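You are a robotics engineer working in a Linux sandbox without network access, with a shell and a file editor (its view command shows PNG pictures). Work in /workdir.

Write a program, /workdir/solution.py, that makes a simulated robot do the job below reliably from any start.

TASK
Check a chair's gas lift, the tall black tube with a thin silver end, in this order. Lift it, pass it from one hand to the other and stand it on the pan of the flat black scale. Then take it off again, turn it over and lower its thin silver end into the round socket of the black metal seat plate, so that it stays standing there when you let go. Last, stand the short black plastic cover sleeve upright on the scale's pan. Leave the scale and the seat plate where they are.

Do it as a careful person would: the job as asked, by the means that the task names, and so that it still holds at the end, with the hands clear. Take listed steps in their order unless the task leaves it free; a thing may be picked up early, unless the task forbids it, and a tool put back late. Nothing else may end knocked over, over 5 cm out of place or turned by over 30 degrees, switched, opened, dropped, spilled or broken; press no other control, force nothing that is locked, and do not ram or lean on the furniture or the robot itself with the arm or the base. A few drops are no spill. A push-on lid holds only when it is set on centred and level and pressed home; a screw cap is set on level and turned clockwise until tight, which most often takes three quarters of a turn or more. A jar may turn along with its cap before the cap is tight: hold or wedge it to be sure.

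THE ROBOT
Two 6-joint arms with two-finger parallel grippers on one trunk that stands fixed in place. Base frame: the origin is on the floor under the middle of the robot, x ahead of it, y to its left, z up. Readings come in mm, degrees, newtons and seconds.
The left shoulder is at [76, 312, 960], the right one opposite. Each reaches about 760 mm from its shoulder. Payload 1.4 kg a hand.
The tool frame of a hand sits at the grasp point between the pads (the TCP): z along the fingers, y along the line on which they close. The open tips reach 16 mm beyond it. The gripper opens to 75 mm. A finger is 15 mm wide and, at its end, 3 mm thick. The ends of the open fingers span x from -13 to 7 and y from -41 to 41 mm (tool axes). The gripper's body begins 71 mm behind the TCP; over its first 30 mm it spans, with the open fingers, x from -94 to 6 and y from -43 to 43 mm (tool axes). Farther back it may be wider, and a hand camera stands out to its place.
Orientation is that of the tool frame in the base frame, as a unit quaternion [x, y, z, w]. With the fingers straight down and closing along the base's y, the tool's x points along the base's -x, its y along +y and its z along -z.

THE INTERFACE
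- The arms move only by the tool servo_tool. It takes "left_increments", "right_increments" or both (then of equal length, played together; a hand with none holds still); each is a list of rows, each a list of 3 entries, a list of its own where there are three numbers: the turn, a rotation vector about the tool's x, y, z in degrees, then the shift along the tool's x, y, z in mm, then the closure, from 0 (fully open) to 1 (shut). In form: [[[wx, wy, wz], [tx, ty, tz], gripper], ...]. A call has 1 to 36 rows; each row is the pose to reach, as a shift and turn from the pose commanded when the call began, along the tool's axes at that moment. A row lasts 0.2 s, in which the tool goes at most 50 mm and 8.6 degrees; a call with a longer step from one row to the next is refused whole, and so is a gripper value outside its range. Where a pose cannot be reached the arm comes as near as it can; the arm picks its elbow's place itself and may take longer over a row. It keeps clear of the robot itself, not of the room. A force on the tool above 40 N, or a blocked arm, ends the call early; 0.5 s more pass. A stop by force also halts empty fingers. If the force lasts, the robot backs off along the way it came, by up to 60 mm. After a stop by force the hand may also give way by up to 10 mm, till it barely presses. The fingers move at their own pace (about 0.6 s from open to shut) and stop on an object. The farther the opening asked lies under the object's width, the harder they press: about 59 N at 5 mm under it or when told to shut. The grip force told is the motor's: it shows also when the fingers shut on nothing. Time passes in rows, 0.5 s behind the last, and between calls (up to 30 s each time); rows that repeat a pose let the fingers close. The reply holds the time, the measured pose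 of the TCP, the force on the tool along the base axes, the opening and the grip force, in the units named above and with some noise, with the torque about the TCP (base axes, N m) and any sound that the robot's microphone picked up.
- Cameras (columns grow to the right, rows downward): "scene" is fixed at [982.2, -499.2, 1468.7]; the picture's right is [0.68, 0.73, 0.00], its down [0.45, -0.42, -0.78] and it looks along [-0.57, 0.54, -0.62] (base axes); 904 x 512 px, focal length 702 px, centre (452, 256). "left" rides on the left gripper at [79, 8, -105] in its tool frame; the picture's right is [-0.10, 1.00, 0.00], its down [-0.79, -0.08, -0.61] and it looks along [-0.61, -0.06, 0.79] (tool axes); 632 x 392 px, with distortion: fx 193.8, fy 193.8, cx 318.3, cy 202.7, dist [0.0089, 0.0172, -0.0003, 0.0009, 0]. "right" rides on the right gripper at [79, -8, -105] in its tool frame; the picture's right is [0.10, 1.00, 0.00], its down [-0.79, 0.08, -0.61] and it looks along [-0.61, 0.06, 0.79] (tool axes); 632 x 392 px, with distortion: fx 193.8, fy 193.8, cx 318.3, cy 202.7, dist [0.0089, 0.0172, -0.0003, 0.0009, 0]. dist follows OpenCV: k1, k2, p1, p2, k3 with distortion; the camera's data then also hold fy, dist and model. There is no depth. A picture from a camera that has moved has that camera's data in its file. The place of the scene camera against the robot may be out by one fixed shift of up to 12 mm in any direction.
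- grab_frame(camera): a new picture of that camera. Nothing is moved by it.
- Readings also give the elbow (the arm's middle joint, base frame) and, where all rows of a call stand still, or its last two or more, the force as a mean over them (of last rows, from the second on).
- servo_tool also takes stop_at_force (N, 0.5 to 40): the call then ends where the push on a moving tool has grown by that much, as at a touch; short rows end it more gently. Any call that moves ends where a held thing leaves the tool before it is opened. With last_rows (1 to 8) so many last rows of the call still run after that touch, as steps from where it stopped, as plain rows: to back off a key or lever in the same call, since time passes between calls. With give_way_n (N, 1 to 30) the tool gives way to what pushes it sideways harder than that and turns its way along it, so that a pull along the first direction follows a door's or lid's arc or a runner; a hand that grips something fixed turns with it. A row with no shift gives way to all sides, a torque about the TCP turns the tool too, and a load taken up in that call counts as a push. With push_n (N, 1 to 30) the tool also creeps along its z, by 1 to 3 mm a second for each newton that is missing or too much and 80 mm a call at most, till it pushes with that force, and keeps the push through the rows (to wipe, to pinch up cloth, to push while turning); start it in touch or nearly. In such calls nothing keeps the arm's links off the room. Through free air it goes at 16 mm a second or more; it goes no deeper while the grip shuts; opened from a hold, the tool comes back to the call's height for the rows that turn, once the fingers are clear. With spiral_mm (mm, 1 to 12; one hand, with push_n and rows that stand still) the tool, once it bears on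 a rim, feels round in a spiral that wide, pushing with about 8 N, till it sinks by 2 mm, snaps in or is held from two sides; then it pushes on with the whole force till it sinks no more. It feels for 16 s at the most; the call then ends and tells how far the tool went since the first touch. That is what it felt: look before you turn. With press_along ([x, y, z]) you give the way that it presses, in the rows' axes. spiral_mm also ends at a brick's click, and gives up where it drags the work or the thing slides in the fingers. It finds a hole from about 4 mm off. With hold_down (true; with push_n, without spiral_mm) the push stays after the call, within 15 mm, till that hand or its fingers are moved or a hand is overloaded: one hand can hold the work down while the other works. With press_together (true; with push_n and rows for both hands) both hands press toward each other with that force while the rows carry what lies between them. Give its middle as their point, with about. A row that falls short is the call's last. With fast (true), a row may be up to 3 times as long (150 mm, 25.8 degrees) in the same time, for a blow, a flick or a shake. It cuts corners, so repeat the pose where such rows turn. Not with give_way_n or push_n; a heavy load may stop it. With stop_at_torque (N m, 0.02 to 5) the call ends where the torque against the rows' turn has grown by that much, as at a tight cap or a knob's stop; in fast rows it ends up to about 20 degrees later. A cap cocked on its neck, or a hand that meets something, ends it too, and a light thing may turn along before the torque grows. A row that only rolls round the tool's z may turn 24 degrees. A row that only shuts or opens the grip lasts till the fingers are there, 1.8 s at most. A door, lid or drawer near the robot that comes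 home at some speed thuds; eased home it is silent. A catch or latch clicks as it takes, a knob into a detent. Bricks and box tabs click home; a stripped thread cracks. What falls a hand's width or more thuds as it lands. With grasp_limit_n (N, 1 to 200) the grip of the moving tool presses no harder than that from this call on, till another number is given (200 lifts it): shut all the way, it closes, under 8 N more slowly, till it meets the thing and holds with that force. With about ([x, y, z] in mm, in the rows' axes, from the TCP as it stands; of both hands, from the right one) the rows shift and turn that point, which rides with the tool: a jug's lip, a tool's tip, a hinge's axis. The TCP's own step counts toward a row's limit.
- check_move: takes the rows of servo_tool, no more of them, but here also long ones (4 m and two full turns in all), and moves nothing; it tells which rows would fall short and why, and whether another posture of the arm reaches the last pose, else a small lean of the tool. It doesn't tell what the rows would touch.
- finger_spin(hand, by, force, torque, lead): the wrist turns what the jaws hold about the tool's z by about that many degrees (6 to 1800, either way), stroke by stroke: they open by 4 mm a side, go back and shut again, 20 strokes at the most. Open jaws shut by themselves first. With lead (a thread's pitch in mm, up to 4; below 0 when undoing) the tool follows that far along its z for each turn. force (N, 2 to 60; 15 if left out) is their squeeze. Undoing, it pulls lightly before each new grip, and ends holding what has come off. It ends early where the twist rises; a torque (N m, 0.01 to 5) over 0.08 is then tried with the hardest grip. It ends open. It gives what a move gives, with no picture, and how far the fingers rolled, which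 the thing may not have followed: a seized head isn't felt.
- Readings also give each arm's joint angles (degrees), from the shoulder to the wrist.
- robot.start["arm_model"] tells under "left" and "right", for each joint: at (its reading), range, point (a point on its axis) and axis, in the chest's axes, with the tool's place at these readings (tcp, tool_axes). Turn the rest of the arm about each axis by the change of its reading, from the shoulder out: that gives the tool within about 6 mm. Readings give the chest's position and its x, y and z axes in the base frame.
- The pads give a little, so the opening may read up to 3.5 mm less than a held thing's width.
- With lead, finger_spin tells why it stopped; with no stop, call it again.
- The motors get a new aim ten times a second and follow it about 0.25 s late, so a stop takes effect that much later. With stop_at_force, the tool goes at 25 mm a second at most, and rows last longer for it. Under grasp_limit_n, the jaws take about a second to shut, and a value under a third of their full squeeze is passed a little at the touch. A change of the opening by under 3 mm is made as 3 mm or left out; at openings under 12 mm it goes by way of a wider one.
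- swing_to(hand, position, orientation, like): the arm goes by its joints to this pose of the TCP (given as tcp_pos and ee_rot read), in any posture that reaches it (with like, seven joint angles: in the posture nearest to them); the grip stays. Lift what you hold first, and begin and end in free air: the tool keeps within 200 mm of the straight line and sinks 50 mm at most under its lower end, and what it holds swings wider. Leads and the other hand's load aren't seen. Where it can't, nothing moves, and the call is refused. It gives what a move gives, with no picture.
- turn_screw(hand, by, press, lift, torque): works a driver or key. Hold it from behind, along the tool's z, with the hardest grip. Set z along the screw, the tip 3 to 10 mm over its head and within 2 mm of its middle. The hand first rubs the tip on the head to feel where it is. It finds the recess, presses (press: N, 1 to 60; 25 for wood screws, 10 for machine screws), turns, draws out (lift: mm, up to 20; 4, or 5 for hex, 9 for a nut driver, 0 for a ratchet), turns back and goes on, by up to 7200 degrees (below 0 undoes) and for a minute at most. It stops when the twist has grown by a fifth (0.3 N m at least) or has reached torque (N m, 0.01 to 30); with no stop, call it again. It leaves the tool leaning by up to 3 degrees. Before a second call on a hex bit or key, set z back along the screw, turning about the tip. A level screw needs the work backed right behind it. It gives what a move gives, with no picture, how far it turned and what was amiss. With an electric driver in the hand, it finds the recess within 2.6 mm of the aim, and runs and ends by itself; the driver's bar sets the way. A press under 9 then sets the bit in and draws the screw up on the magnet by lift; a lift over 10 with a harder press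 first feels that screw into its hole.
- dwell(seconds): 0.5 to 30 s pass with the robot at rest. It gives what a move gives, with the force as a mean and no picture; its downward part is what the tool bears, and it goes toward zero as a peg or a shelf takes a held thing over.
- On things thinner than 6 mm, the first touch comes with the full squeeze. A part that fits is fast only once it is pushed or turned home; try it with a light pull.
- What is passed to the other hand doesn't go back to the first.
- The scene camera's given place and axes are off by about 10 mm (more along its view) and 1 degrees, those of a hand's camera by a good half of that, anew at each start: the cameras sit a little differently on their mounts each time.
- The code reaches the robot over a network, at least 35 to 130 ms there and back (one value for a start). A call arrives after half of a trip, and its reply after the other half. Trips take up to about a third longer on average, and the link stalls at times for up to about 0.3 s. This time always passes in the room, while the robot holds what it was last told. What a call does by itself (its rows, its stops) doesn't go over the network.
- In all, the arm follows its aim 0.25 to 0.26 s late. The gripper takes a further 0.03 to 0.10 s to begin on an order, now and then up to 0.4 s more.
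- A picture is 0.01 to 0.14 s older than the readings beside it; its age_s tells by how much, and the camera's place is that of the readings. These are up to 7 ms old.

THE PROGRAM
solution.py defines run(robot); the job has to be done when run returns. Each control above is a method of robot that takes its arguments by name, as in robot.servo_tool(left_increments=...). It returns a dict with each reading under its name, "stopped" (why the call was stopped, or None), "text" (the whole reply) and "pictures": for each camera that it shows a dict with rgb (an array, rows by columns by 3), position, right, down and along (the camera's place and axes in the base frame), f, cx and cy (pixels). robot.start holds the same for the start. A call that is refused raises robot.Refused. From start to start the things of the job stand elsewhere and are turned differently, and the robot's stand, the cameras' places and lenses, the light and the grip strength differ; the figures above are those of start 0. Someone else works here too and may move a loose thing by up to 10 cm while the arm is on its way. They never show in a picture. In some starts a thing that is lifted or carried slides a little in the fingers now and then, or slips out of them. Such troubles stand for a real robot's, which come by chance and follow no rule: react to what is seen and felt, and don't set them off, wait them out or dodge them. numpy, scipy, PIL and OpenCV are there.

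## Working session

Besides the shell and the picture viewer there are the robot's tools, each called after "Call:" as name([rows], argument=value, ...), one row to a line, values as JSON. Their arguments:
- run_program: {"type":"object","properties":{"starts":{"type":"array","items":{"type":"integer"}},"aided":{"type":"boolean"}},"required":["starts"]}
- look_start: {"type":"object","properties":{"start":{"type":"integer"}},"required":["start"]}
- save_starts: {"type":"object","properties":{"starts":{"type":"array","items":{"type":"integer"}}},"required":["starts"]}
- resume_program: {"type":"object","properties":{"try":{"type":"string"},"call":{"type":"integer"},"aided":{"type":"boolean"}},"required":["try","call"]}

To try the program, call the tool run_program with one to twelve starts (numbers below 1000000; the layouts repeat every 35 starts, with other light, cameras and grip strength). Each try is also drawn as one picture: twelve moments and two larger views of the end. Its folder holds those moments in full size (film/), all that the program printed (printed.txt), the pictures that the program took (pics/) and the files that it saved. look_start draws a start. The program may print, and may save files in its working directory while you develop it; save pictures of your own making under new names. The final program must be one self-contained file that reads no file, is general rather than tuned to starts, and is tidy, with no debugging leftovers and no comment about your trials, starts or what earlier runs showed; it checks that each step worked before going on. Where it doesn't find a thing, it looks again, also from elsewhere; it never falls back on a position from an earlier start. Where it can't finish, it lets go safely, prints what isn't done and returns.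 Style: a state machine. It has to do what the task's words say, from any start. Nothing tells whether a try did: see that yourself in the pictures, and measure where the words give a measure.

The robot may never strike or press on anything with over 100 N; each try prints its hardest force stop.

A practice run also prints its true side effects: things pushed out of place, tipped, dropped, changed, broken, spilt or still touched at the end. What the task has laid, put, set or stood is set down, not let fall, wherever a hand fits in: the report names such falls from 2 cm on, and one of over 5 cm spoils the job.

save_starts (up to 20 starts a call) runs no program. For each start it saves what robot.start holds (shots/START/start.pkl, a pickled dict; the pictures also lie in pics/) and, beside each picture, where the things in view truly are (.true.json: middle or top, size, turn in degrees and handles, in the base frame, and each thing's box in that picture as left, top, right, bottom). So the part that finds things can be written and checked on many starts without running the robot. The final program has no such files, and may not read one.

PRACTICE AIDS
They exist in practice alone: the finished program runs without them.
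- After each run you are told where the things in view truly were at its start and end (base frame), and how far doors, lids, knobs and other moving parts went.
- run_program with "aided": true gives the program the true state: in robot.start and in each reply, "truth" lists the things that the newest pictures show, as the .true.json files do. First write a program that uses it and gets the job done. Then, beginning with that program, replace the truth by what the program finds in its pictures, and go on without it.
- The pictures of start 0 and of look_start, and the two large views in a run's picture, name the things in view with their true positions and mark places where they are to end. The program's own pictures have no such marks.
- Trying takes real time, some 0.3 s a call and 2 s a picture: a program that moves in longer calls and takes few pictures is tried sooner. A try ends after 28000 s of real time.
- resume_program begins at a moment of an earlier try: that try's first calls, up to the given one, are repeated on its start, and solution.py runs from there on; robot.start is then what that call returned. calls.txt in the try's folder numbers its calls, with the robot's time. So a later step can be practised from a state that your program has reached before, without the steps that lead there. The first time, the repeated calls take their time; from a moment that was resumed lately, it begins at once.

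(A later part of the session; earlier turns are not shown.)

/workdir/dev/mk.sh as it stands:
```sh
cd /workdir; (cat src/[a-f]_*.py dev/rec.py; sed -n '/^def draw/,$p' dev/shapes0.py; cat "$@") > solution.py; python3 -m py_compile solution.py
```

```bash
cd /workdir; cat src/d_arm.py src/e_world.py src/f_plan.py
```

```text
# ---------------------------------------------------------------- the arms

class Trouble(Exception):
    """A step did not go as it should."""


class Dropped(Trouble):
    """What a hand carried has left its fingers."""


def camera_pose(picture):
    axes = np.column_stack([picture["right"], picture["down"], picture["along"]])
    return pose(Rotation.from_matrix(axes).as_matrix(), picture["position"])


def eased(poses, mm, degrees):
    """Indices into a dense list of poses that make rows with a gentle start and stop."""
    steps = np.array([gap_between(a, b) for a, b in zip(poses, poses[1:])]) / [mm, degrees]
    way = np.r_[0, np.cumsum(np.linalg.norm(steps, axis=1))]
    count = int(way[-1]) + (3 if way[-1] > 0.7 else 1)
    pace = np.minimum(np.minimum(np.arange(1, count + 1), np.arange(count, 0, -1)) / 3, 1)
    return np.interp(np.cumsum(pace) / pace.sum() * way[-1], way, np.arange(len(way)))


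class Arm:
    """One arm: what it reads, what it was told, and where its hand truly is.

    The true hand is the read posture plus an error in each joint, then a small shift and turn.
    These twelve errors are learnt from the pictures."""

    FIRST_DOUBT = np.array([1.0, 1.2, 1.2, 2.5, 2.5, 2.5, 1.5, 1.5, 1.5, 0.5, 0.5, 0.5])
    PLAY = np.array([0.3, 0.4, 0.4, 1.0, 1.0, 1.0, 0.5, 0.5, 0.5, 0.2, 0.2, 0.2])
    STICTION = np.array([0.25, 0.55, 0.45, 0.4, 0.3, 0.4])

    def __init__(self, robot, name):
        self.robot, self.name = robot, name
        self.kin = Kinematics(robot.start["arm_model"][name], np.array(robot.start["chest position"]))
        self.error, self.doubt = np.zeros(12), np.diag(self.FIRST_DOUBT ** 2)
        self.closure, self.load, self.lean = 0.0, None, np.zeros(6)
        self.read(robot.start)
        self.aim, self.seen_at = self.q, self.q
        self.hand = Node(self.tool)
        self.nominal_mount = inverse(self.tool) @ camera_pose(robot.start["pictures"][name])
        self.mount = Node(self.nominal_mount, spread(4.5, 4.5, 5.5, 0.35, 0.35, 0.35), self.hand)
        self.place_hand()

    def read(self, reply):
        self.tool = pose(Rotation.from_quat(reply[self.name + "_ee_rot"]).as_matrix(), reply[self.name + "_tcp_pos"])
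        self.gap, self.force = reply[self.name + "_finger_gap"], np.array(reply[self.name + "_ft_force"])
        q = self.kin.posture(reply[self.name + "_joint angles"])
        J = self.twists(q)[:3]
        self.q = q + J.T @ np.linalg.solve(J @ J.T + 4 * np.eye(3), self.tool[:3, 3] - self.kin.forward(q)[:3, 3])

    def twists(self, q):
        """The tool's shift and turn for one degree of each joint."""
        shoulder, elbow, pitch, centre, link, T = self.kin.chain(q)
        axes = np.array([UP, link[:, 1], link[:, 1], link[:, 1], link[:, 2], T[:3, 2]])
        points = np.array([self.kin.foot, shoulder, elbow, pitch, centre, centre])
        return np.r_[np.radians(np.cross(axes, T[:3, 3] - points)).T, axes.T]

    def slip(self):
        return pose(rot(self.error[9:]), self.error[6:9])

    def pose_at(self, q):
        """Where the hand truly is at read postures."""
        return self.kin.forward(q + self.error[:6]) @ self.slip()

    def posture_for(self, T):
        """The read postures that truly put the hand at T, and by how much they are out of reach."""
        q, short = self.kin.solve(T @ inverse(self.slip()))
        return q - self.error[:6], short

    def place_hand(self):
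        T = self.pose_at(self.q)
        ways = np.c_[self.twists(self.q + self.error[:6]), np.kron(np.eye(2), T[:3, :3])]
        self.doubt_root = np.linalg.cholesky(self.doubt)
        self.hand.reset(T, ways @ self.doubt_root)

    def loosen(self, share):
        self.doubt = self.doubt + np.diag((share * self.PLAY) ** 2)

    def before_looking(self):
        self.loosen(np.clip(0.25 + np.abs(self.q - self.seen_at).max() / 40, 0, 1.3))
        self.seen_at = self.q
        self.place_hand()

    def after_looking(self):
        """Take over what the pictures told about the hand."""
        T = self.hand.world()
        self.error = self.error + self.doubt_root @ self.hand.z
        self.doubt = self.doubt_root @ self.hand.covariance @ self.doubt_root.T + 1e-6 * np.eye(12)
        rest = inverse(self.kin.forward(self.q + self.error[:6])) @ T
        self.error[6:] = np.r_[rest[:3, 3], rotvec(rest[:3, :3])]
        self.place_hand()

    # -- bulk

    def hand_capsules(self, gap=None):
        """The fingers (first four), the gripper's body and the camera, in the tool frame."""
        y = (self.gap if gap is None else gap) / 2
        eye = self.mount.local()[:3, 3] * 0 + self.nominal_mount[:3, 3] + [5, 0, -7]
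        fingers = [[-3, s * (y + 2), 9, -5, s * (y + 10), -52, 9] for s in (-1, 1)]
        fingers += [[-10, s * (y + 3), 2, -50, s * (y + 10), -58, 9] for s in (-1, 1)]
        wide = max(y + 8, 30)
        return np.array(fingers + [[x, -wide, -82, x, wide, -82, 19] for x in (-10, -44, -78)]
                        + [[-44, 0, -115, -44, 0, -160, 33], [-20, 0, -150, *eye, 7], [*eye, *eye, 15]])

    def capsules(self, q, gap=None, load=True):
        """Capsules round the arm at read postures: five links, the hand, then what it holds."""
        shoulder, elbow, pitch, centre, link, T = self.kin.chain(np.asarray(q) + self.error[:6])
        crank = elbow + 45 * unit(np.cross(pitch - elbow, link[..., 1])) + 0.1 * (pitch - elbow)
        links = [(shoulder - 70 * UP, shoulder, 45), (shoulder, elbow, 45), (crank, pitch, 42), (pitch, centre, 36),
                 (centre, centre + 45 * link[..., 2], 33)]
        links = np.stack([np.concatenate([a, b, np.full(a.shape[:-1] + (1,), r)], -1) for a, b, r in links], -2)
        parts = self.hand_capsules(gap)
        if load and self.load is not None:
            parts = np.r_[parts, moved_capsules(self.load.local(), self.load.shape.capsules)]
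        T = T @ self.slip()
        ends = [np.einsum("...ij,kj->...ki", T[..., :3, :3], parts[:, k:k + 3]) + T[..., None, :3, 3] for k in (0, 3)]
        return np.concatenate([links, np.concatenate(ends + [0 * ends[0][..., :1] + parts[:, 6:]], -1)], -2)

    # -- moving

    def play(self, postures, **options):
        """Send postures as rows; gives why the robot stopped, or None."""
        for first in range(0, len(postures), 36):
            chunk, origin = postures[first:first + 36], inverse(self.kin.forward(self.aim))
            rows = [[rotvec(D[:3, :3]).tolist(), D[:3, 3].tolist(), self.closure] for D in origin @ self.kin.forward(chunk)]
            q, aim = self.q, self.aim
            reply = self.robot.servo_tool(**{self.name + "_increments": rows}, **options)
            for arm in (self, self.other):
                arm.read(reply)
                arm.place_hand()
            self.aim = self.q if reply["stopped"] else chunk[-1]
            self.lean = np.clip(self.lean + (self.aim - aim) - (self.q - q), -self.STICTION, self.STICTION)
            if reply["stopped"]:
                return reply["stopped"]

    def follow(self, path, mm=30.0, degrees=6.0, **options):
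        """Go through read postures, keeping the present offset between command and reading."""
        corners = np.r_[[self.aim], np.asarray(path) + (self.aim - self.q - self.lean)]
        corners = np.clip(corners, self.kin.low + 0.3, self.kin.high - 0.3)
        dense = np.concatenate([np.linspace(a, b, int(np.abs(b - a).max() / 2) + 2)[1:] for a, b in zip(corners, corners[1:])])
        dense = np.r_[[self.aim], dense]
        at = eased(self.kin.forward(dense), mm, degrees)
        return self.play(np.column_stack([np.interp(at, np.arange(len(dense)), column) for column in dense.T]), **options)

    def settle(self, q, mm=1.0, degrees=0.4, tries=4):
        """Nudge the joints against their friction until the readings match a posture."""
        for _ in range(tries):
            off = gap_between(self.kin.forward(self.q), self.kin.forward(q))
            if off[0] < mm and off[1] < degrees:
                break
            miss = q - self.q
            aim = self.aim + miss + (np.abs(miss) > 0.05) * (np.sign(miss) * self.STICTION - self.lean) * 0.8
            aim = np.clip(aim, self.kin.low + 0.3, self.kin.high - 0.3)
            stopped = self.play(np.linspace(self.aim, aim, int(np.abs(aim - self.aim).max() / 1.2) + 3)[1:])
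            if stopped:
                return stopped

    def grip(self, closure, **options):
        self.closure = closure
        return self.play(np.array([self.aim] * 4), **options)


# ---------------------------------------------------------------- what stands where

AREA = (220, 988, -640, 512)
POLE = np.array([[0, 0, 860, 0, 0, 1600, 35.0]])
SPINS = [pose(rot([0, 0, a])) for a in range(0, 180, 6)]
HALF_TURN = pose(rot([0, 0, 180]))


def merit(sightings):
    """The share of an outline that lies on edges, less where little of it shows."""
    hits, count = np.sum([s.support() for s in sightings] + [(0, 0)], axis=0)
    return hits / (count + 25)


class World:
    """The cameras and the things, kept up to date by fitting their outlines to pictures."""

    def __init__(self, robot, arms):
        self.robot, self.arms = robot, arms
        self.scene = Node(camera_pose(robot.start["pictures"]["scene"]), spread(10, 10, 10, 0.7, 0.7, 0.7))
        self.chest = Node(np.eye(4), shape=Chest())
        self.things = {}
        self.views, self.sightings = {}, []

    def stand(self, shape, T, mm=0.6):
        """Note that a thing stands on something at this pose."""
        turn = 0.0 if shape.slab is None else mm / 3
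        self.things[type(shape)] = Node(T, spread(mm, mm, 0, 0, 0, turn), shape=shape)
        return self.things[type(shape)]

    def view(self, camera):
        picture = self.robot.grab_frame(camera=camera)["pictures"][camera]
        blockers = [POLE]
        for arm in self.arms.values():
            capsules = arm.capsules(arm.q, load=False) + [0, 0, 0, 0, 0, 0, 4]
            blockers.append(capsules[:3] if arm.name == camera else capsules)
        view = View(picture, self.scene if camera == "scene" else self.arms[camera].mount, np.concatenate(blockers))
        if camera != "scene":
            fingers, to_camera = Fingers(self.arms[camera].gap), inverse(view.node.local())
            for part in fingers.sides(fingers.BULK) + [fingers.BODY]:
                hull = cv2.convexHull(np.clip(view.pixels(apply(to_camera, part)), -2000, 2000).astype(np.int32))
                cv2.fillConvexPoly(view.clear, hull, 0)
                cv2.polylines(view.clear, [hull], True, 0, 5)
        return view

    def calibrate_mount(self, arm, views):
        """Find the camera on its mount from the fingers in (view, finger gap) pairs."""
        sightings = [Sighting(view, Node(np.eye(4), parent=arm.hand, shape=Fingers(gap))) for view, gap in views]
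        arm.mount.reset(arm.nominal_mount, arm.mount.root)
        search(sightings, [arm.mount], ((4, 1.0), (2, 0.5), (2, 0.25), (2, 0.1)), 6000)
        refine(sightings, [arm.mount])
        return support(sightings)[0]

    def find(self, shape, view):
        """Search the whole table for a thing; gives how well the best place fits, and its pose."""
        others = [b for b in self.things.values() if type(b.shape) is not type(shape)]
        flat = shape.slab is not None

        def allowed(spots):
            free = np.ones(len(spots), bool)
            for other in others:
                if other.shape.slab is not None and (flat or isinstance(other.shape, Plate)):
                    local = np.abs(apply(inverse(other.world()), spots)[:, :2])
                    free &= (local > other.shape.slab[:2] + (70 if flat else 10)).any(1)
            return free

        fits = [(0.0, None)]
        for T in scan(view, shape, SPINS if flat else [np.eye(4)], AREA, allowed):
            for start in (T, T @ HALF_TURN) if flat else (T,):
                body = Node(start, spread(8, 8, 4, 0, 0, 4 * flat), shape=shape)
                sighting = [Sighting(view, body, others)]
                refine(sighting, [body], (6, 4, 2))
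                place = body.world()
                place[2, 3] = TABLE
                dark = 1.0 if isinstance(shape, Scale) else min(1.0, 0.3 + blackness(view, body))
                fits.append((merit(sighting) * dark, place))
        return max(fits, key=lambda fit: fit[0])

    def look(self, *cameras):
        """Take pictures and bring the hands, their loads and the things into line with them."""
        for arm in self.arms.values():
            arm.before_looking()
        self.views = {camera: self.view(camera) for camera in cameras}
        self.fit()

    def fit(self):
        bodies = list(self.things.values())
        self.sightings = [Sighting(view, body, bodies) for view in self.views.values() for body in bodies]
        if "scene" in self.views:
            self.sightings.append(Sighting(self.views["scene"], self.chest, bodies))
        self.sightings = [s for s in self.sightings if s.trace() > 6]
        open_hands = [arm.hand for arm in self.arms.values()]
        for arm in sorted(self.arms.values(), key=lambda a: a.load is not None):
            open_hands.remove(arm.hand)
            own = [s for s in self.sightings if (s.body.rides_on(arm.hand) or s.view.node.rides_on(arm.hand))
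                   and not any(s.body.rides_on(hand) for hand in open_hands)]
            search(own, [arm.hand] + [arm.load] * (arm.load is not None))
        refine(self.sightings, [self.scene] + [arm.hand for arm in self.arms.values()] + bodies)
        self.scene.reset(self.scene.local(), spread(0.5, 0.5, 0.5, 0.03, 0.03, 0.03))
        for arm in self.arms.values():
            arm.after_looking()
        for body in bodies:
            if body.parent is None:
                self.stand_still(body)
            else:
                self.hold_still(body)

    def stand_still(self, body):
        body.reset(body.local(), spread(0.6, 0.6, 0, 0, 0, 0.2 * (body.shape.slab is not None)))

    def hold_still(self, body, doubt=1.0):
        """A held thing may slide along the pads and swivel between them, but hardly anything else."""
        grip = body.local()
        body.reset(grip, doubt * spread(1.5, 0.3, 1.0, 0.2, 1.0, 0.3, about=-grip[:3, 3]))

    def seen(self, kind, *cameras):
        """The share of a thing's outline that the last pictures bear out, and its point count."""
        views = [self.views[c] for c in cameras or self.views]
        return support([s for s in self.sightings if isinstance(s.body.shape, kind) and s.view in views])


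# ---------------------------------------------------------------- choosing postures and ways

def box_distance(capsules, T, low, high):
    """Distances from capsules to a box given in the frame T."""
    a, b = apply(inverse(T), capsules[..., :3]), apply(inverse(T), capsules[..., 3:6])
    points = a[..., None, :] + np.linspace(0, 1, 5)[:, None] * (b - a)[..., None, :]
    outside = np.maximum(low - points, points - high)
    distance = np.linalg.norm(np.maximum(outside, 0), axis=-1) + np.minimum(outside.max(-1), 0)
    return distance.min(-1) - capsules[..., 6]


def capsule_distance(moving, fixed):
    """Distances from each moving capsule to the nearest fixed one."""
    m = moving[..., None, :]
    return (segment_distance(m[..., :3], m[..., 3:6], fixed[:, :3], fixed[:, 3:6]) - m[..., 6] - fixed[:, 6]).min(-1)


def clearance(world, arm, q, target=None, gap=None, load=True):
    """The room round an arm at postures. Its fingers may come to the target, its load needs no room if load is False."""
    moving = arm.capsules(q, gap, load)[..., 1:, :]
    fixed = [POLE, arm.other.capsules(arm.other.q, load=False) + [0, 0, 0, 0, 0, 0, 8]]
    room = np.minimum(moving[..., 2], moving[..., 5]) - moving[..., 6] - TABLE
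    room[..., 1:] = np.minimum(room[..., 1:], box_distance(moving[..., 1:, :], np.eye(4), Chest.LOW, Chest.HIGH))
    for body in world.things.values():
        if body is arm.load:
            continue
        if body.shape.slab is not None:
            room = np.minimum(room, box_distance(moving, body.world(), -body.shape.slab, body.shape.slab))
        capsules = moved_capsules(body.world(), body.shape.capsules)
        if body is target:
            rest = np.r_[0:4, 8:room.shape[-1]]
            room[..., rest] = np.minimum(room[..., rest], capsule_distance(moving[..., rest, :], capsules) + 10)
        else:
            fixed.append(capsules)
    room = np.minimum(room, capsule_distance(moving, np.concatenate(fixed)))
    own = arm.capsules(q, gap, load)
    ahead, behind = own[..., 13:, None, :], own[..., None, :3, :]
    fold = segment_distance(ahead[..., :3], ahead[..., 3:6], behind[..., :3], behind[..., 3:6]) - ahead[..., 6] - behind[..., 6]
    return np.minimum(room.min(-1), fold.min((-1, -2)))


def between(a, b, step=2.5):
    return np.linspace(a, b, int(np.abs(b - a).max() / step) + 2)


def find_way(world, arm, goal, margin=25.0, allowed=None):
    """Postures that lead to the goal with room to spare; less of it is asked near both ends."""
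    start = arm.q
    ends = np.array([start, goal])
    end_room = clearance(world, arm, ends)

    def clear(a, b):
        q = between(a, b)
        away = np.abs(q[:, None] - ends).max(-1)
        need = np.minimum((end_room - 3 + 0.8 * away).min(1), margin)
        return (clearance(world, arm, q) >= need).all() and (allowed is None or allowed(q).all())

    if clear(start, goal):
        return [goal]
    random = np.random.default_rng(1)
    trees = [[[start]], [[goal]]]
    for turn in range(600):
        grown, facing = trees[turn % 2], trees[1 - turn % 2]
        aim = start + random.uniform() * (goal - start) + random.normal(size=6) * (8 + turn / 12)
        aim = np.clip(aim, arm.kin.low + 5, arm.kin.high - 5)
        branch = min(grown, key=lambda b: np.abs(b[-1] - aim).sum())
        aim = branch[-1] + (aim - branch[-1]) * min(1, 30 / np.abs(aim - branch[-1]).max())
        if not clear(branch[-1], aim):
            continue
        grown.append(branch + [aim])
        other = min(facing, key=lambda b: np.abs(b[-1] - aim).sum())
        if clear(aim, other[-1]):
            way = grown[-1] + other[::-1] if turn % 2 == 0 else other + grown[-1][::-1]
            short = [0]
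            while short[-1] < len(way) - 1:
                short.append(next(k for k in range(len(way) - 1, short[-1], -1) if k == short[-1] + 1 or clear(way[short[-1]], way[k])))
            return [way[k] for k in short[1:]]
    raise Trouble(f"the {arm.name} arm finds no clear way")


def grip_of(height, dip, roll=0.0, depth=0.0):
    """The pose in the tool frame of an upright round thing, taken at this height with dipped fingers."""
    R = tool_axes(0.0, dip, roll)
    return inverse(pose(R, height * UP + depth * R[:, 2]))


def hands_round(place, grip, spins):
    """Tool poses that have a round thing at its place, for spins about its axis."""
    S = np.tile(np.eye(4), (len(spins), 1, 1))
    S[:, :3, :3] = turn_about(2, spins)
    return place @ S @ inverse(grip)


def ease(arm, T):
    """Postures for tool poses, and how far (about in degrees) each is from a limit or from full stretch."""
    q, short = arm.posture_for(T)
    return q, np.minimum(arm.kin.slack(q), -short / 2)
```

```bash
cd /workdir; cat dev/e2.py dev/rec.py dev/ld.py dev/base.py
```

```text
def P(*a): print(*[np.round(x,1) if isinstance(x,(np.ndarray,float,tuple)) else x for x in a])
def run(robot):
    np.set_printoptions(suppress=True,linewidth=200)
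    robot=Recorder(robot)
    try: main(robot)
    finally: robot.save()
def main(robot):
    L,R=Arm(robot,'left'),Arm(robot,'right'); L.other,R.other=R,L
    W=World(robot,{'left':L,'right':R})
    def look(*c):
        W.look(*c); P('look',c,{k.name:(round(W.seen(k)[0],2),int(W.seen(k)[1])) for k in W.things}); 
        for a in (L,R): P('   ',a.name,'q',a.q,'aim-q',a.aim-a.q,'err',a.error,'gap',a.gap,'F',a.force)
        b=W.things[Lift]; T=b.world(); P('    lift',apply(T,[0,0,145]),'axis',np.degrees(T[:2,2]),'grip',(apply(b.local(),[0,0,0]),np.degrees(b.local()[:3,2])) if b.parent else '')
        for t in robot.log[-1][2].get('truth',[]):
            if t['name']=='gas lift': P('    true',t['centre'],t['tilt'])
        robot.tag=None; cv2.imwrite(f'v{len(robot.log):03d}.jpg',np.hstack([cv2.copyMakeBorder(draw(v,W.sightings,z=1),0,512-v.rgb.shape[0],0,0,0) for v in W.views.values()])[...,::-1])
    def best(arm,place,grip,offs=((0,0),),target=None,load=False,w=.05):
        T=hands_round(place,grip,np.arange(-180,180,.5)); score=np.full(len(T),15.); Q=[]
        for back,up in offs:
            U=T.copy(); U[:,:3,3]+=up*UP-back*unit(T[:,:3,2]*[1,1,0]); q,e=ease(arm,U); Q.append(q); score=np.minimum(score,e)
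        ok=np.where(score>max(score.max()-15,0))[0]
        for q in Q: score[ok]=np.minimum(score[ok],clearance(W,arm,q[ok],target,load=load)/2)
        i=ok[(score[ok]-w*np.abs(Q[0][ok]-arm.q).max(1)).argmax()]; P('best',score[i],Q[0][i]); return T[i]
    def back(T,d,up=0): return shifted(T,up*UP-d*unit(T[:3,2]*[1,1,0]))
    def go(arm,T,**k):
        s=arm.follow(find_way(W,arm,arm.posture_for(T)[0]),**k); 
        if s: P('STOP',s)
    def line(arm,T,settle=True,**k):
        A=arm.hand.world(); q=arm.posture_for(np.array([blend(A,T,s) for s in np.linspace(0,1,9)[1:]]))[0]
        s=arm.follow(q,mm=15,degrees=3,**k)
        if s: P('STOP',s,robot.log[-1][2]['text'][:400])
        elif settle: n=len(robot.log); e=gap_between(arm.hand.world(),T); arm.settle(q[-1]); P('   settle',e,len(robot.log)-n,gap_between(arm.hand.world(),T))
    def respin(arm,place,grip):
        T=hands_round(place,grip,np.arange(-180,180,.1)); q,e=ease(arm,T); i=(np.linalg.norm(q-arm.q,axis=1)+10*np.maximum(4-e,0)).argmin(); P('respin',q[i],e[i]); return T[i]
    def take(arm):
        b=W.things[Lift]; G=inverse(arm.hand.world())@b.world(); P('before grasp',G[:3,3],np.degrees(G[:3,2])); arm.grip(1); P('gap',arm.gap)
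        G=inverse(arm.hand.world())@b.world(); G=pose(align(G[:3,2],G[:3,2]*[1,0,1])@G[:3,:3],G[:3,3]*[1,0,1]); b.parent=arm.hand; b.reset(G,np.zeros((6,0))); W.hold_still(b,2); arm.load=b; arm.other.load=None; arm.loosen(1.5)
    v=W.view('scene'); S=[Sighting(v,W.chest)]; search(S,[W.scene]); refine(S,[W.scene])
    for sh in (Plate(),Scale(),Lift(),Cover()): m,T=W.find(sh,v); W.stand(sh,T,5); P(sh.name,m,T[:3,3])
    look('scene')
    for a in (L,R): P('mount',W.calibrate_mount(a,[(W.view(a.name),75)]),a.mount.root@a.mount.z)
    look('scene','left','right')
    lift=W.things[Lift]; g=grip_of(240,40,0,8)
    T=best(L,lift.world(),g,((0,0),(70,0),(0,70)),lift); go(L,back(T,70)); look('scene','left')
    T=respin(L,lift.world(),g); line(L,T); look('scene','left'); line(L,respin(L,lift.world(),g)); take(L); look('scene','left')
    line(L,shifted(L.hand.world(),[0,0,70])); look('scene','left','right')
    pan=apply(W.things[Scale].world(),Scale.PAN)+[30,30,0]; hp=pose(None,pan+[0,0,50])
    T=respin(L,hp,lift.local()); line(L,T); look('scene','left','right')
    g=grip_of(140,12,0,8); T=best(R,lift.world(),g,((0,0),(70,0),(0,-50)),lift); go(R,back(T,70)); look('scene','left','right')
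    line(R,respin(R,lift.world(),g)); look('scene','left','right'); line(R,respin(R,lift.world(),g)); take(R); L.grip(0); L.loosen(1.5); look('scene','left','right')
    line(L,back(L.hand.world(),120,30),settle=False); look('scene','left','right')
    line(R,respin(R,pose(None,pan+[0,0,12]),lift.local())); look('scene','left','right')
    T=respin(R,pose(None,pan+[0,0,-10]),lift.local()); line(R,T,settle=False); look('scene','left','right')
    R.grip(0); R.load=None; R.loosen(1); p=lift.world()[:3,3]; lift=W.stand(Lift(),pose(None,[p[0],p[1],733]),3); look('scene','left','right')
    line(R,back(R.hand.world(),45,30),settle=False); look('scene','left','right')
    for e in(-10,-8,-6,-4,-2,0):
        g=grip_of(155,e,0,8); q,s=ease(R,hands_round(lift.world(),g,np.arange(-180,180,.5)))
        if s.max()>2: break
    P('e',e); T=best(R,lift.world(),g,((0,0),),lift); line(R,back(T,0,0)); look('scene','left','right'); line(R,respin(R,lift.world(),g)); take(R)
    line(R,shifted(R.hand.world(),[0,0,100])); look('scene','left','right')
    tip=apply(W.things[Plate].world(),Plate.SOCKET+[0,0,62+40]); place=pose(rot([180,0,0]),tip+290*UP)
    T=best(R,turned(place,np.eye(3),tip),lift.local()@np.eye(4),((0,0),(0,-60)),None,w=0); go(R,T,mm=20,degrees=4); look('scene','left','right')
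    line(R,respin(R,place,lift.local())); look('scene','left','right')
    for j in range(6):
        out=[]
        for d in(.3,.3,.3,.3,-.3,-.3,-.3,-.3,-.3,-.3,.3,.3):
            q=R.q; a=R.aim+np.eye(6)[j]*d; R.play(np.array([a,a])); out.append(R.q[j]-q[j])
        print(j,np.round(out,2))
    look('scene','left','right')

# ---- development recorder
import pickle as _pk, time as _tm
class Recorder:
    def __init__(s, robot):
        s._r = robot; s.start = robot.start; s.Refused = robot.Refused; s.log = [('start', {}, s._slim(robot.start), None)]; s.tag=None
    def _slim(s, out):
        o = {k: v for k, v in out.items() if k != 'pictures'}
        o['pictures'] = {}
        for c, p in dict(out.get('pictures') or {}).items():
            o['pictures'][c] = dict(p)
        return o
    def __getattr__(s, name):
        f = getattr(s._r, name)
        def g(*a, **k):
            t=_tm.time(); out = f(*a, **k)
            o = s._slim(out); o['real']=_tm.time()-t
            s.log.append((name, k, o, s.tag))
            return out
        return g
    def save(s, name='log.pkl'):
        _pk.dump(s.log, open(name, 'wb'))
import pickle,glob,numpy as np,cv2
np.set_printoptions(precision=2,suppress=True,linewidth=170)
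def load(run):
    f=glob.glob(f'/workdir/runs/{run}*/**/log.pkl',recursive=True)[0]; return pickle.load(open(f,'rb'))
def pics(log): return [(i,c,p) for i,(n,k,o,t) in enumerate(log) for c,p in o['pictures'].items()]
def sheet(ims,name,cols=3,z=1,g=1.0):
    h=max(i.shape[0] for i in ims); w=max(i.shape[1] for i in ims); rows=(len(ims)+cols-1)//cols
    S=np.zeros((rows*h,cols*w,3),np.uint8)
    for k,i in enumerate(ims): S[k//cols*h:k//cols*h+i.shape[0],k%cols*w:k%cols*w+i.shape[1]]=i
    S=((S/255.)**g*255).astype(np.uint8)
    if z!=1: S=cv2.resize(S,None,fx=z,fy=z,interpolation=cv2.INTER_CUBIC if z>1 else cv2.INTER_AREA)
    cv2.imwrite('/workdir/pics/'+name+'.png',S[...,::-1])
from ld import *
import json,time
for f in ['src/a_geom.py','src/b_shapes.py','src/c_vision.py']: exec(open('/workdir/'+f).read())
_s=open('/workdir/dev/shapes0.py').read(); exec(_s[_s.index('NAMES='):])
SH=dict(lift=Lift(),cover=Cover(),scale=Scale(),plate=Plate())
def start(st): return pickle.load(open(f'/workdir/shots/{st}/start.pkl','rb'))
def armcaps(d):
    caps=[]
    for h in('left','right'):
        k=Kinematics(d['arm_model'][h],np.array(d['chest position'])); a,b,c,w,_,T=k.chain(k.posture(d[h+'_joint angles']))
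        caps+=[[*a-[0,0,80],*a,50],[*a,*b,45],[*b,*c,50],[*c,*w,60],[*w,*T[:3,3],70]]
    return np.array(caps+[[0,0,900,0,0,1500,35]])
```

```bash
cd /workdir; sed -i "s/P('look',c,/P('look',' '.join(c),/" dev/e2.py; sh dev/mk.sh dev/e2.py; sed -n '/^def draw/,$p' dev/shapes0.py
```

```text
def draw(view,sightings,z=2,g=.7,box=None):
    a=cv2.resize(((view.rgb/255.)**g*255).astype(np.uint8),None,fx=z,fy=z,interpolation=cv2.INTER_CUBIC)
    for s in sightings:
        if s.view is view:
            s.measure(2)
            for u,e,c in zip(s.uv,s.edge,s.clarity):
                ok=np.linalg.norm(u-e)<1 and c>.25
                cv2.circle(a,tuple(((u+.5)*z*16-8).astype(int)),12,(0,255,0) if ok else (255,0,0),-1,cv2.LINE_AA,4)
    return a if box is None else a[box[1]*z:box[3]*z,box[0]*z:box[2]*z]
```

Call:
run_program(starts=[6], aided=true)

```text
start 6: the program ran to its end; ended at 201 s after 191 calls; force stops 0; side effects: none; picture: runs/005_start6/film.png
truly, at the start (base frame, mm): gas lift middle [443.0, 257.0, 860.0], turned 24.0 degrees; parts scale pan top [493.0, 40.0, 733.0], turned -90.0 degrees; gas lift socket top [431.0, -276.0, 746.0], turned -80.0 degrees; gas lift cover middle [761.0, 47.0, 746.0], turned 56.0 degrees; parts scale tare button middle [389.0, -15.0, 734.0], slid to -0.0 (shut 0.0, open 2.0); parts scale middle [475.0, 40.0, 724.0], turned -90.0 degrees; seat plate middle [475.0, -268.0, 746.0], turned -80.0 degrees; tilt tension knob middle [526.0, -259.0, 764.0], turned to 0.0 degrees (shut 0.0, open 720.0)
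truly, at the end (base frame, mm): gas lift middle [742.0, -43.0, 740.0], turned 121.0 degrees; parts scale pan top [493.0, 40.0, 733.0], turned -90.0 degrees; gas lift socket top [431.0, -276.0, 746.0], turned -80.0 degrees; gas lift cover middle [830.0, -45.0, 746.0], turned 76.0 degrees; tilt tension knob middle [526.0, -259.0, 764.0], turned to 0.0 degrees (shut 0.0, open 720.0); seat plate middle [475.0, -268.0, 746.0], turned -80.0 degrees; height lever middle [464.0, -454.0, 746.0], turned to -0.0 degrees (shut 0.0, open 6.0); parts scale tare button middle [389.0, -15.0, 734.0], slid to -0.0 (shut 0.0, open 2.0); parts scale middle [475.0, 40.0, 724.0], turned -90.0 degrees
truly, parts that move: parts scale tare button slides from 0 (shut) to 2 (open) mm: -0 at the start, -0 to -0 on the way, -0 at the end; tilt tension knob turns from 0 (shut) to 720 (open) degrees: 0 at the start, 0 to 0 on the way, 0 at the end; inner sleeve of the cover slides from 0 (shut) to 46 (open) mm: -0 at the start, -0 to -0 on the way, -0 at the end; middle sleeve of the cover slides from 0 (shut) to 46 (open) mm: -0 at the start, -0 to -0 on the way, -0 at the end; height lever turns from 0 (shut) to 6 (open) degrees: -0 at the start, -0 to -0 on the way, -0 at the end
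ht {'seat plate': (np.float64(0.92), 326), 'scale': (np.float64(0.76), 135), 'gas lift': (np.float64(0.14), 38), 'cover sleeve': (np.float64(0.01), 1)}
    left q [ -7.9  16.6 -20.8  54.5 -46.8  47.7] aim-q [ 0.2 -0.  -0.5  0.5 -0.4  0.4] err [ 0.2 -1.4  0.   0.8  1.7  1.2  3.5 -0.8 -3.5  0.2 -2.1  0.2] gap 74.9 F [ 2.  -0.9 -0.3]
    right q [-22.   41.2  11.1  81.   74.2  58.7] aim-q [-0.3  0.7 -0.5  0.4  0.8 -0. ] err [-2.3 -0.1 -1.  -3.8  6.2 -9.5 -1.6  2.7  5.1 -1.4 -0.7 -0.7] gap 0.0 F [-3.7  5.6  1.2]
    lift [ 430.1 -284.8  974.5] axis [3.3 0.4] grip [[149.3  -0.3 -33.9]
 [-56.5   0.1   9.6]]
    true [742.0, -43.0, 740.0] 90
respin [-20.7  43.   10.2  81.2  72.2  60.4] 6.8
   settle [4.6 1.2] 2 [0.3 0.3]
look scene left right {'seat plate': (np.float64(0.88), 328), 'scale': (np.float64(0.78), 136), 'gas lift': (np.float64(0.11), 29), 'cover sleeve': (np.float64(0.01), 1)}
    left q [ -7.9  16.6 -20.8  54.5 -46.8  47.7] aim-q [ 0.2 -0.  -0.5  0.5 -0.4  0.4] err [ 0.3 -1.4  0.1  0.8  1.7  1.2  3.5 -0.8 -3.5  0.2 -2.2  0.2] gap 74.9 F [1.5 0.  0.8]
    right q [-20.7  43.3   9.8  82.   72.   59.8] aim-q [ 0.3 -0.3 -0.3 -0.1 -0.3  0.1] err [-2.3 -0.1 -1.  -3.6  6.6 -9.8 -1.6  2.6  5.  -1.3 -0.5 -0.7] gap 0.0 F [ 0.5 -0.4 -1.7]
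    lift [ 430.7 -277.6  964.1] axis [0.9 2.3] grip [[148.5  -0.5 -39.9]
 [-56.1   0.2  11.6]]
    true [742.0, -43.0, 740.0] 90
0 [ 0.34  0.34  0.31  0.33 -0.17 -0.13 -0.18 -0.29 -0.34 -0.3   0.06  0.2 ]
1 [-0.01  0.02  0.03  0.45  0.03 -0.03 -0.04 -0.04 -0.17 -0.25  0.01  0.01]
2 [ 0.01  0.5  -0.    0.44 -0.01 -0.2   0.   -0.44 -0.22 -0.45  0.01  0.23]
3 [-0.03  0.3  -0.    0.12  0.   -0.01  0.   -0.09 -0.   -0.1   0.    0.  ]
4 [ 0.1   0.1   0.    0.42  0.   -0.02 -0.   -0.31 -0.01 -0.4   0.01 -0.01]
5 [ 0.    0.1   0.01  0.    0.    0.   -0.   -0.1  -0.01 -0.01  0.    0.  ]
look scene left right {'seat plate': (np.float64(0.87), 329), 'scale': (np.float64(0.79), 136), 'gas lift': (np.float64(0.1), 25), 'cover sleeve': (np.float64(0.01), 1)}
    left q [ -7.9  16.4 -20.8  54.5 -46.9  47.7] aim-q [ 0.1  0.1 -0.5  0.5 -0.3  0.4] err [ 0.3 -1.4  0.1  0.8  1.8  1.2  3.5 -0.8 -3.5  0.2 -2.2  0.2] gap 74.9 F [ 1.1  0.  -0.4]
    right q [-20.4  43.    9.5  81.7  71.5  60.2] aim-q [ 0.  -0.1 -0.   0.2  0.1 -0.3] err [-2.4 -0.2 -1.1 -3.5  6.7 -9.9 -1.6  2.6  4.9 -1.3 -0.5 -0.7] gap 0.0 F [ 1.5 -0.8 -1. ]
    lift [ 430.9 -277.5  965.4] axis [1.6 3.3] grip [[147.5  -0.3 -44.9]
 [-55.8   0.1  13.1]]
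    true [742.0, -43.0, 740.0] 90
```

```bash
cd /workdir; cut -c1-230 runs/005_start6/printed.txt | sed 's/np.float64//g' | head -130
```

```text
seat plate 0.9 [ 475. -268.  715.]
scale 0.8 [474.6  41.2 715. ]
gas lift 0.8 [442.4 259.1 715. ]
cover sleeve 0.8 [761.3  47.3 715. ]
look scene {'seat plate': ((0.98), 268), 'scale': ((0.97), 131), 'gas lift': ((0.97), 93), 'cover sleeve': ((0.99), 85)}
    left q [35.3  4.8  7.8 77.1  0.6 35.1] aim-q [0. 0. 0. 0. 0. 0.] err [0. 0. 0. 0. 0. 0. 0. 0. 0. 0. 0. 0.] gap 74.9 F [-0.3  0.5  0.1]
    right q [41.2 11.6 -9.5 87.3  0.5 41.1] aim-q [0. 0. 0. 0. 0. 0.] err [0. 0. 0. 0. 0. 0. 0. 0. 0. 0. 0. 0.] gap 74.9 F [-0.8 -0.8  0.4]
    lift [443.  257.6 860. ] axis [0. 0.] grip 
    true [443.0, 257.0, 860.0] 0
mount 0.5 [-5.  -0.4 -1.9  0.4  0.3 -0.3]
mount 0.3 [-8.9  2.4  0.7 -0.1 -0.1  0. ]
look scene left right {'seat plate': ((0.95), 563), 'scale': ((0.96), 277), 'gas lift': ((0.97), 232), 'cover sleeve': ((0.99), 85)}
    left q [35.3  4.8  7.8 77.1  0.6 35.1] aim-q [0. 0. 0. 0. 0. 0.] err [ 2.3 -2.3  0.3 -0.5  0.1  2.4  1.1  0.7  0.2  0.1 -0.6  0. ] gap 74.9 F [-0.3  0.5  0.1]
    right q [41.2 11.6 -9.5 87.3  0.5 41.1] aim-q [0. 0. 0. 0. 0. 0.] err [-1.6  1.5  2.3 -0.9  0.5 -3.4 -0.7 -0.6  1.1 -0.3  0.  -0.1] gap 74.9 F [-0.8 -0.8  0.4]
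    lift [443.  257.6 860. ] axis [0. 0.] grip 
    true [443.0, 257.0, 860.0] 0
best 12.6 [  3.4   9.9  20.4  33.9 -42.4  49. ]
look scene left {'seat plate': ((0.87), 358), 'scale': ((0.97), 198), 'gas lift': ((0.86), 201), 'cover sleeve': ((0.97), 137)}
    left q [ 15.3   6.6  22.6  45.3 -46.4  63.5] aim-q [-0.2  0.3 -0.   0.1 -0.6  0.6] err [ 2.5 -2.   0.8  1.1  0.4  3.2  1.6  0.4 -0.7  0.4 -0.8  0.1] gap 74.9 F [1.9 2.  1.2]
    right q [41.2 11.6 -9.5 87.3  0.5 41.1] aim-q [-0. -0.  0.  0. -0. -0.] err [-1.6  1.5  2.3 -0.9  0.5 -3.4 -0.7 -0.6  1.1 -0.3  0.  -0.1] gap 74.9 F [-0.3  0.5  0. ]
    lift [443.1 257.5 860. ] axis [0. 0.] grip 
    true [443.0, 257.0, 860.0] 0
respin [  3.9  14.1  13.8  41.9 -46.2  59.6] 41.8
   settle [3.  0.4] 2 [0.3 0.4]
look scene left {'seat plate': ((0.91), 338), 'scale': ((0.96), 215), 'gas lift': ((0.8), 146), 'cover sleeve': ((0.98), 150)}
    left q [  3.8  14.2  13.5  42.1 -46.   59.4] aim-q [-0.3  0.4 -0.2  0.   0.2 -0.2] err [ 1.8 -2.   1.   0.7  0.5  2.6  2.  -0.1 -1.1  0.  -1.1  0.2] gap 74.9 F [-7.3 -1.5 -1.1]
    right q [41.2 11.6 -9.5 87.3  0.5 41.1] aim-q [-0. -0.  0.  0. -0. -0.] err [-1.6  1.5  2.3 -0.9  0.5 -3.4 -0.7 -0.6  1.1 -0.3  0.  -0.1] gap 74.9 F [0.  0.2 0.3]
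    lift [443.4 257.4 860. ] axis [0. 0.] grip 
    true [443.0, 257.0, 860.0] 0
respin [  4.3  14.2  13.3  42.1 -45.8  59.3] 42.2
   settle [2.7 0.4] 1 [0.9 0.2]
before grasp [184.8  -1.  145.4] [-44.    0.1 -36.7]
gap 24.4
look scene left {'seat plate': ((0.91), 338), 'scale': ((0.97), 222), 'gas lift': ((0.8), 147), 'cover sleeve': ((0.98), 147)}
    left q [  4.4  14.1  13.4  41.4 -45.8  59.1] aim-q [ 0.1  0.1 -0.5  0.2  0.4 -0.1] err [ 1.5 -2.   1.   0.7  0.5  2.5  1.9 -0.1 -1.   0.  -1.1  0.2] gap 24.4 F [ 0.5  0.2 -0.6]
    right q [41.2 11.6 -9.5 87.3  0.5 41.1] aim-q [-0. -0.  0.  0. -0. -0.] err [-1.6  1.5  2.3 -0.9  0.5 -3.4 -0.7 -0.6  1.1 -0.3  0.  -0.1] gap 74.9 F [ 0.7 -0.2  0.1]
    lift [442.5 255.1 861. ] axis [-0.2 -0.6] grip [[185.1  -3.1 143.7]
 [-44.3  -0.  -36.3]]
    true [442.0, 256.0, 860.0] 1
   settle [32.3  5.9] 4 [2.  0.2]
look scene left right {'seat plate': ((0.93), 542), 'scale': ((0.96), 255), 'gas lift': ((0.78), 264), 'cover sleeve': ((0.98), 150)}
    left q [  4.2  12.8  -1.2  57.3 -46.   58.9] aim-q [-0.1 -2.9 -1.9 -3.  -3.8  0.5] err [ 1.8 -1.9  1.1  0.6  0.7  2.4  1.8  0.  -1.4  0.1 -1.1  0.1] gap 24.4 F [ 3.3  1.  -8.3]
    right q [41.2 11.6 -9.5 87.3  0.5 41.1] aim-q [-0. -0.  0.  0. -0. -0.] err [-1.8  1.7  2.  -0.8  0.5 -3.5 -0.9 -0.7  1.  -0.3  0.1 -0.1] gap 74.9 F [ 0.3  1.2 -0.3]
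    lift [443.2 254.7 931.4] axis [-0.7  0.6] grip [[181.6  -1.9 148. ]
 [-43.4  -0.4 -37.4]]
    true [443.0, 256.0, 931.0] 1
respin [-20.6  36.  -31.2  49.6 -35.5  35.5] 20.6
   settle [9.9 2.6] 4 [5.8 0.7]
look scene left right {'seat plate': ((0.93), 614), 'scale': ((0.97), 160), 'gas lift': ((0.87), 169), 'cover sleeve': ((0.98), 110)}
    left q [-20.7  36.4 -30.8  49.6 -35.4  35.6] aim-q [-0.2 -4.1 -3.1 -4.6 -2.7  0.2] err [ 0.2 -1.4  0.5  0.8  1.8  0.9  3.3 -1.  -3.1 -0.1 -2.1  0.2] gap 24.4 F [ -9.4   2.9 -15.4]
    right q [41.2 11.6 -9.5 87.3  0.5 41.1] aim-q [-0. -0.  0.  0. -0. -0.] err [-1.8  1.7  2.  -0.8  0.5 -3.6 -0.8 -0.7  1.  -0.3  0.1 -0.1] gap 74.9 F [ 0.2 -0.5 -0.2]
    lift [514.4  59.5 920.1] axis [ 1.1 -0.4] grip [[181.8  -2.1 147.3]
 [-43.7  -0.3 -37.1]]
    true [513.0, 62.0, 919.0] 1
best 3.2 [ 54.3  52.1 -25.8  15.2 -71.7  46.4]
look scene left right {'seat plate': ((0.92), 337), 'scale': ((0.97), 115), 'gas lift': ((0.84), 281), 'cover sleeve': ((0.97), 149)}
    left q [-20.7  36.3 -30.9  49.6 -35.4  35.6] aim-q [-0.2 -4.  -3.  -4.6 -2.7  0.2] err [ 0.2 -1.3  0.5  0.9  1.8  1.   3.6 -1.1 -3.2 -0.1 -2.3  0.2] gap 24.4 F [ -0.2   0.1 -11.7]
    right q [ 61.6  53.3 -32.5  41.6 -75.7  68.5] aim-q [ 0.2  0.5  0.1 -0.5 -0.4 -0.4] err [-2.5  1.1  0.1 -2.   1.3 -5.4 -1.1  2.1  5.1 -1.8  0.  -0.4] gap 74.9 F [0.4 3.7 1.9]
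    lift [514.4  59.5 920.3] axis [ 1.  -0.6] grip [[182.8  -2.  146.6]
 [-43.9  -0.4 -36.8]]
    true [514.0, 61.0, 920.0] 1
respin [ 55.6  58.8 -38.2  38.5 -75.9  62.9] 12.1
   settle [6.6 1. ] 4 [4.5 0.6]
look scene left right {'seat plate': ((0.98), 267), 'scale': ((0.97), 114), 'gas lift': ((0.87), 185), 'cover sleeve': ((0.96), 145)}
    left q [-20.7  36.3 -31.   49.6 -35.4  35.6] aim-q [-0.2 -3.9 -2.9 -4.6 -2.7  0.2] err [ 0.1 -1.3  0.5  0.9  1.8  1.   3.6 -1.1 -3.2 -0.1 -2.3  0.3] gap 24.4 F [ -1.    0.1 -11.7]
    right q [ 55.8  59.3 -38.4  39.  -75.9  63.1] aim-q [ 0.  -1.   0.7 -1.4 -0.4 -0.6] err [-2.4  0.9  0.2 -2.1  1.7 -6.  -1.4  2.4  5.2 -1.8 -0.  -0.4] gap 74.9 F [-0.4 -1.4 -1.5]
    lift [514.7  58.3 921.6] axis [ 0.8 -0.6] grip [[182.   -2.  147.1]
 [-43.9  -0.4 -36.8]]
    true [514.0, 61.0, 921.0] 1
respin [ 55.5  58.7 -37.9  38.7 -76.4  63.7] 11.6
   settle [4.6 0.4] 4 [1.7 0.4]
before grasp [137.4  -1.   21.6] [-56.    0.3 -12.1]
gap 49.4
look scene left right {'seat plate': ((0.93), 310), 'scale': ((0.97), 116), 'gas lift': ((0.69), 103), 'cover sleeve': ((0.97), 130)}
    left q [-20.7  32.7 -33.7  45.2 -37.3  35.8] aim-q [-0.2 -0.4 -0.2 -0.2 -0.8 -0. ] err [ 0.2 -1.4  0.4  0.7  1.4  1.1  3.5 -1.1 -3.2 -0.1 -2.3  0.3] gap 74.9 F [ 2.7 -1.   0.8]
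    right q [ 55.4  60.7 -35.9  38.6 -72.6  62.5] aim-q [-0.1 -1.5 -2.1 -0.2 -4.4  1.1] err [-2.3  1.   0.1 -2.6  1.9 -7.1 -1.4  2.3  5.3 -1.8 -0.1 -0.5] gap 49.4 F [-0.3  0.7  1. ]
    lift [508.5  59.4 881. ] axis [6.3 2.5] grip [[139.    0.4  23. ]
 [-56.    0.1 -12.3]]
    true [508.0, 61.0, 880.0] 7
look scene left right {'seat plate': ((0.95), 295), 'scale': ((0.97), 118), 'gas lift': ((0.7), 107), 'cover sleeve': ((0.97), 133)}
    left q [ -8.1  17.  -21.2  54.5 -46.8  47.6] aim-q [ 0.4 -0.4 -0.1  0.5 -0.4  0.5] err [ 0.3 -1.5  0.5  0.7  1.6  1.4  3.6 -1.1 -3.4 -0.1 -2.3  0.3] gap 74.9 F [ 8.7 -0.2  4.4]
    right q [ 55.4  60.7 -35.9  38.6 -72.6  62.5] aim-q [-0.1 -1.5 -2.1 -0.2 -4.4  1.1] err [-2.2  1.1  0.  -2.7  1.8 -7.3 -1.4  2.4  5.3 -1.8 -0.1 -0.5] gap 49.4 F [ 0.5  0.8 -0.3]
    lift [508.5  59.6 880.9] axis [6.3 2.6] grip [[139.    0.4  22.8]
 [-56.    0.1 -12.2]]
    true [508.0, 61.0, 880.0] 7
respin [ 55.4  63.7 -40.2  33.8 -76.8  62.2] 11.2
   settle [11.7  3. ] 4 [2.6 0.7]
look scene left right {'seat plate': ((0.97), 322), 'scale': ((0.97), 116), 'gas lift': ((0.78), 120), 'cover sleeve': ((0.96), 121)}
    left q [ -8.   16.9 -21.   54.5 -46.8  47.7] aim-q [ 0.2 -0.3 -0.3  0.5 -0.4  0.4] err [ 0.4 -1.4 -0.   0.9  1.5  1.5  3.5 -0.7 -3.7  0.3 -2.2  0.2] gap 74.9 F [ 3.9 -0.2  2.1]
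    right q [ 55.5  63.4 -38.9  31.  -76.7  60. ] aim-q [ 0.1 -4.2 -3.4 -1.9 -6.7  1.1] err [-2.2  1.2 -0.2 -2.9  2.3 -7.2 -1.3  2.9  5.4 -1.7 -0.4 -0.5] gap 49.4 F [-0.7 -0.1 -5.2]
    lift [524.4  74.5 885.8] axis [-0.3  0.4] grip [[140.5  -0.1  24.4]
 [-55.9   0.3 -12.5]]
    true [524.0, 75.0, 885.0] 1
respin [ 55.3  64.3 -37.2  30.5 -76.5  62.3] 11.5
look scene left right {'seat plate': ((0.96), 343), 'scale': ((0.97), 115), 'gas lift': ((0.8), 119), 'cover sleeve': ((0.95), 127)}
    left q [ -8.   16.9 -21.   54.5 -46.8  47.7] aim-q [ 0.2 -0.3 -0.3  0.5 -0.4  0.4] err [ 0.4 -1.4 -0.   1.   1.5  1.5  3.5 -0.7 -3.8  0.3 -2.2  0.2] gap 74.9 F [ 3.1 -1.   1.1]
    right q [ 55.4  63.5 -37.7  31.7 -76.6  62.7] aim-q [-0.1 -3.1 -2.5 -3.5 -6.3  0.3] err [-2.1  1.  -0.3 -2.7  2.3 -7.4 -1.3  2.9  5.4 -1.7 -0.4 -0.6] gap 49.4 F [ -5.4 -14.3  -3. ]
    lift [521.8  71.5 878.3] axis [-0.2 -0.1] grip [[140.6  -0.2  24.7]
 [-55.9   0.3 -12.6]]
    true [522.0, 72.0, 878.0] 0
look scene left right {'seat plate': ((0.98), 266), 'scale': ((0.93), 110), 'gas lift': ((0.24), 48), 'cover sleeve': ((0.88), 94)}
    left q [ -8.   16.8 -21.   54.5 -46.8  47.7] aim-q [ 0.2 -0.3 -0.3  0.5 -0.4  0.4] err [ 0.4 -1.4 -0.   1.   1.5  1.5  3.5 -0.7 -3.8  0.3 -2.2  0.2] gap 74.9 F [5.3 0.8 2.4]
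    right q [ 55.4  62.6 -41.1  31.3 -81.6  64.2] aim-q [-0.1 -2.1  0.9 -3.1 -1.3 -1.1] err [-1.8  1.2 -0.5 -3.5  2.5 -7.8 -1.2  3.4  5.4 -1.7 -0.5 -0.6] gap 74.9 F [ 1.8  3.3 -2.5]
    lift [545.7  71.4 878. ] axis [0. 0.] grip 
    true [522.0, 73.0, 878.0] 0
look scene left right {'seat plate': ((0.95), 267), 'scale': ((0.93), 110), 'gas lift': ((0.21), 31), 'cover sleeve': ((0.98), 86)}
    left q [ -8.   16.8 -21.   54.5 -46.8  47.7] aim-q [ 0.2 -0.3 -0.3  0.5 -0.4  0.4] err [ 0.4 -1.4 -0.   0.9  1.5  1.5  3.5 -0.7 -3.8  0.3 -2.2  0.2] gap 74.9 F [ 2.8 -0.5  1.4]
    right q [ 59.8  65.9 -63.7  65.  -84.9  85.1] aim-q [  0.3   6.5 -11.5   9.4  -0.5   2.7] err [-2.   1.3 -0.5 -3.3  2.6 -8.  -1.2  3.4  5.4 -1.7 -0.5 -0.6] gap 74.9 F [ 0.6 -0.4  2.4]
    lift [545.7  71.5 878. ] axis [0. 0.] grip 
    true [522.0, 73.0, 878.0] 0
e -10
best 13.8 [ 25.7  65.7  -6.6 -74.2  54.2  23.8]
   settle [28.5  4.9] 4 [2.7 0.6]
look scene left right {'seat plate': ((0.95), 337), 'scale': ((0.71), 29), 'gas lift': ((0.11), 16), 'cover sleeve': ((0.01), 0)}
    left q [ -7.9  16.8 -20.9  54.5 -46.8  47.7] aim-q [ 0.2 -0.2 -0.4  0.5 -0.3  0.4] err [ 0.3 -1.4 -0.1  0.9  1.7  1.2  3.5 -0.7 -3.7  0.2 -2.1  0.2] gap 74.9 F [2.9 0.6 1.3]
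    right q [ 25.7  65.6  -6.2 -73.9  54.3  23.8] aim-q [ 0.1 -0.1 -0.1 -0.1 -0.4  0.2] err [-1.5  1.1  0.1 -3.4  3.7 -7.4 -1.6  4.   6.2 -1.6 -0.7 -0.7] gap 74.9 F [-1.1  0.1 -0.8]
    lift [545.8  71.5 878. ] axis [0. 0.] grip 
    true [742.0, -43.0, 740.0] 90
respin [ 25.1  66.   -7.3 -73.8  53.4  23.1] 14.2
   settle [4.5 0.6] 4 [3.  0.5]
before grasp [150.5  -3.4 -34.9] [-56.4   0.5   9.9]
gap 0.0
   settle [10.3  0.5] 4 [2.4 0.2]
look scene left right {'seat plate': ((0.93), 398), 'scale': ((0.99), 23), 'gas lift': ((0.11), 30), 'cover sleeve': ((0.01), 0)}
    left q [ -7.9  16.7 -20.9  54.5 -46.8  47.7] aim-q [ 0.2 -0.1 -0.4  0.5 -0.3  0.4] err [ 0.2 -1.4  0.   0.8  1.8  1.2  3.4 -0.8 -3.5  0.2 -2.1  0.2] gap 74.9 F [ 2.  -0.1  0.4]
    right q [ 25.1  50.8  -3.8 -62.1  53.3  23.7] aim-q [-0.1  0.3 -0.7 -0.2  0.1  0.1] err [-1.1  0.3 -0.3 -4.9  4.1 -7.5 -1.8  3.7  6.6 -1.6 -0.7 -0.7] gap 0.0 F [-2.1 -1.4 -0.5]
    lift [540.4  75.  994.8] axis [-2.1 -2. ] grip [[149.7  -0.1 -31.4]
 [-56.6   0.1   9. ]]
    true [742.0, -43.0, 740.0] 90
best 6.5 [-22.2  42.2  10.9  81.2  75.1  58.7]
```

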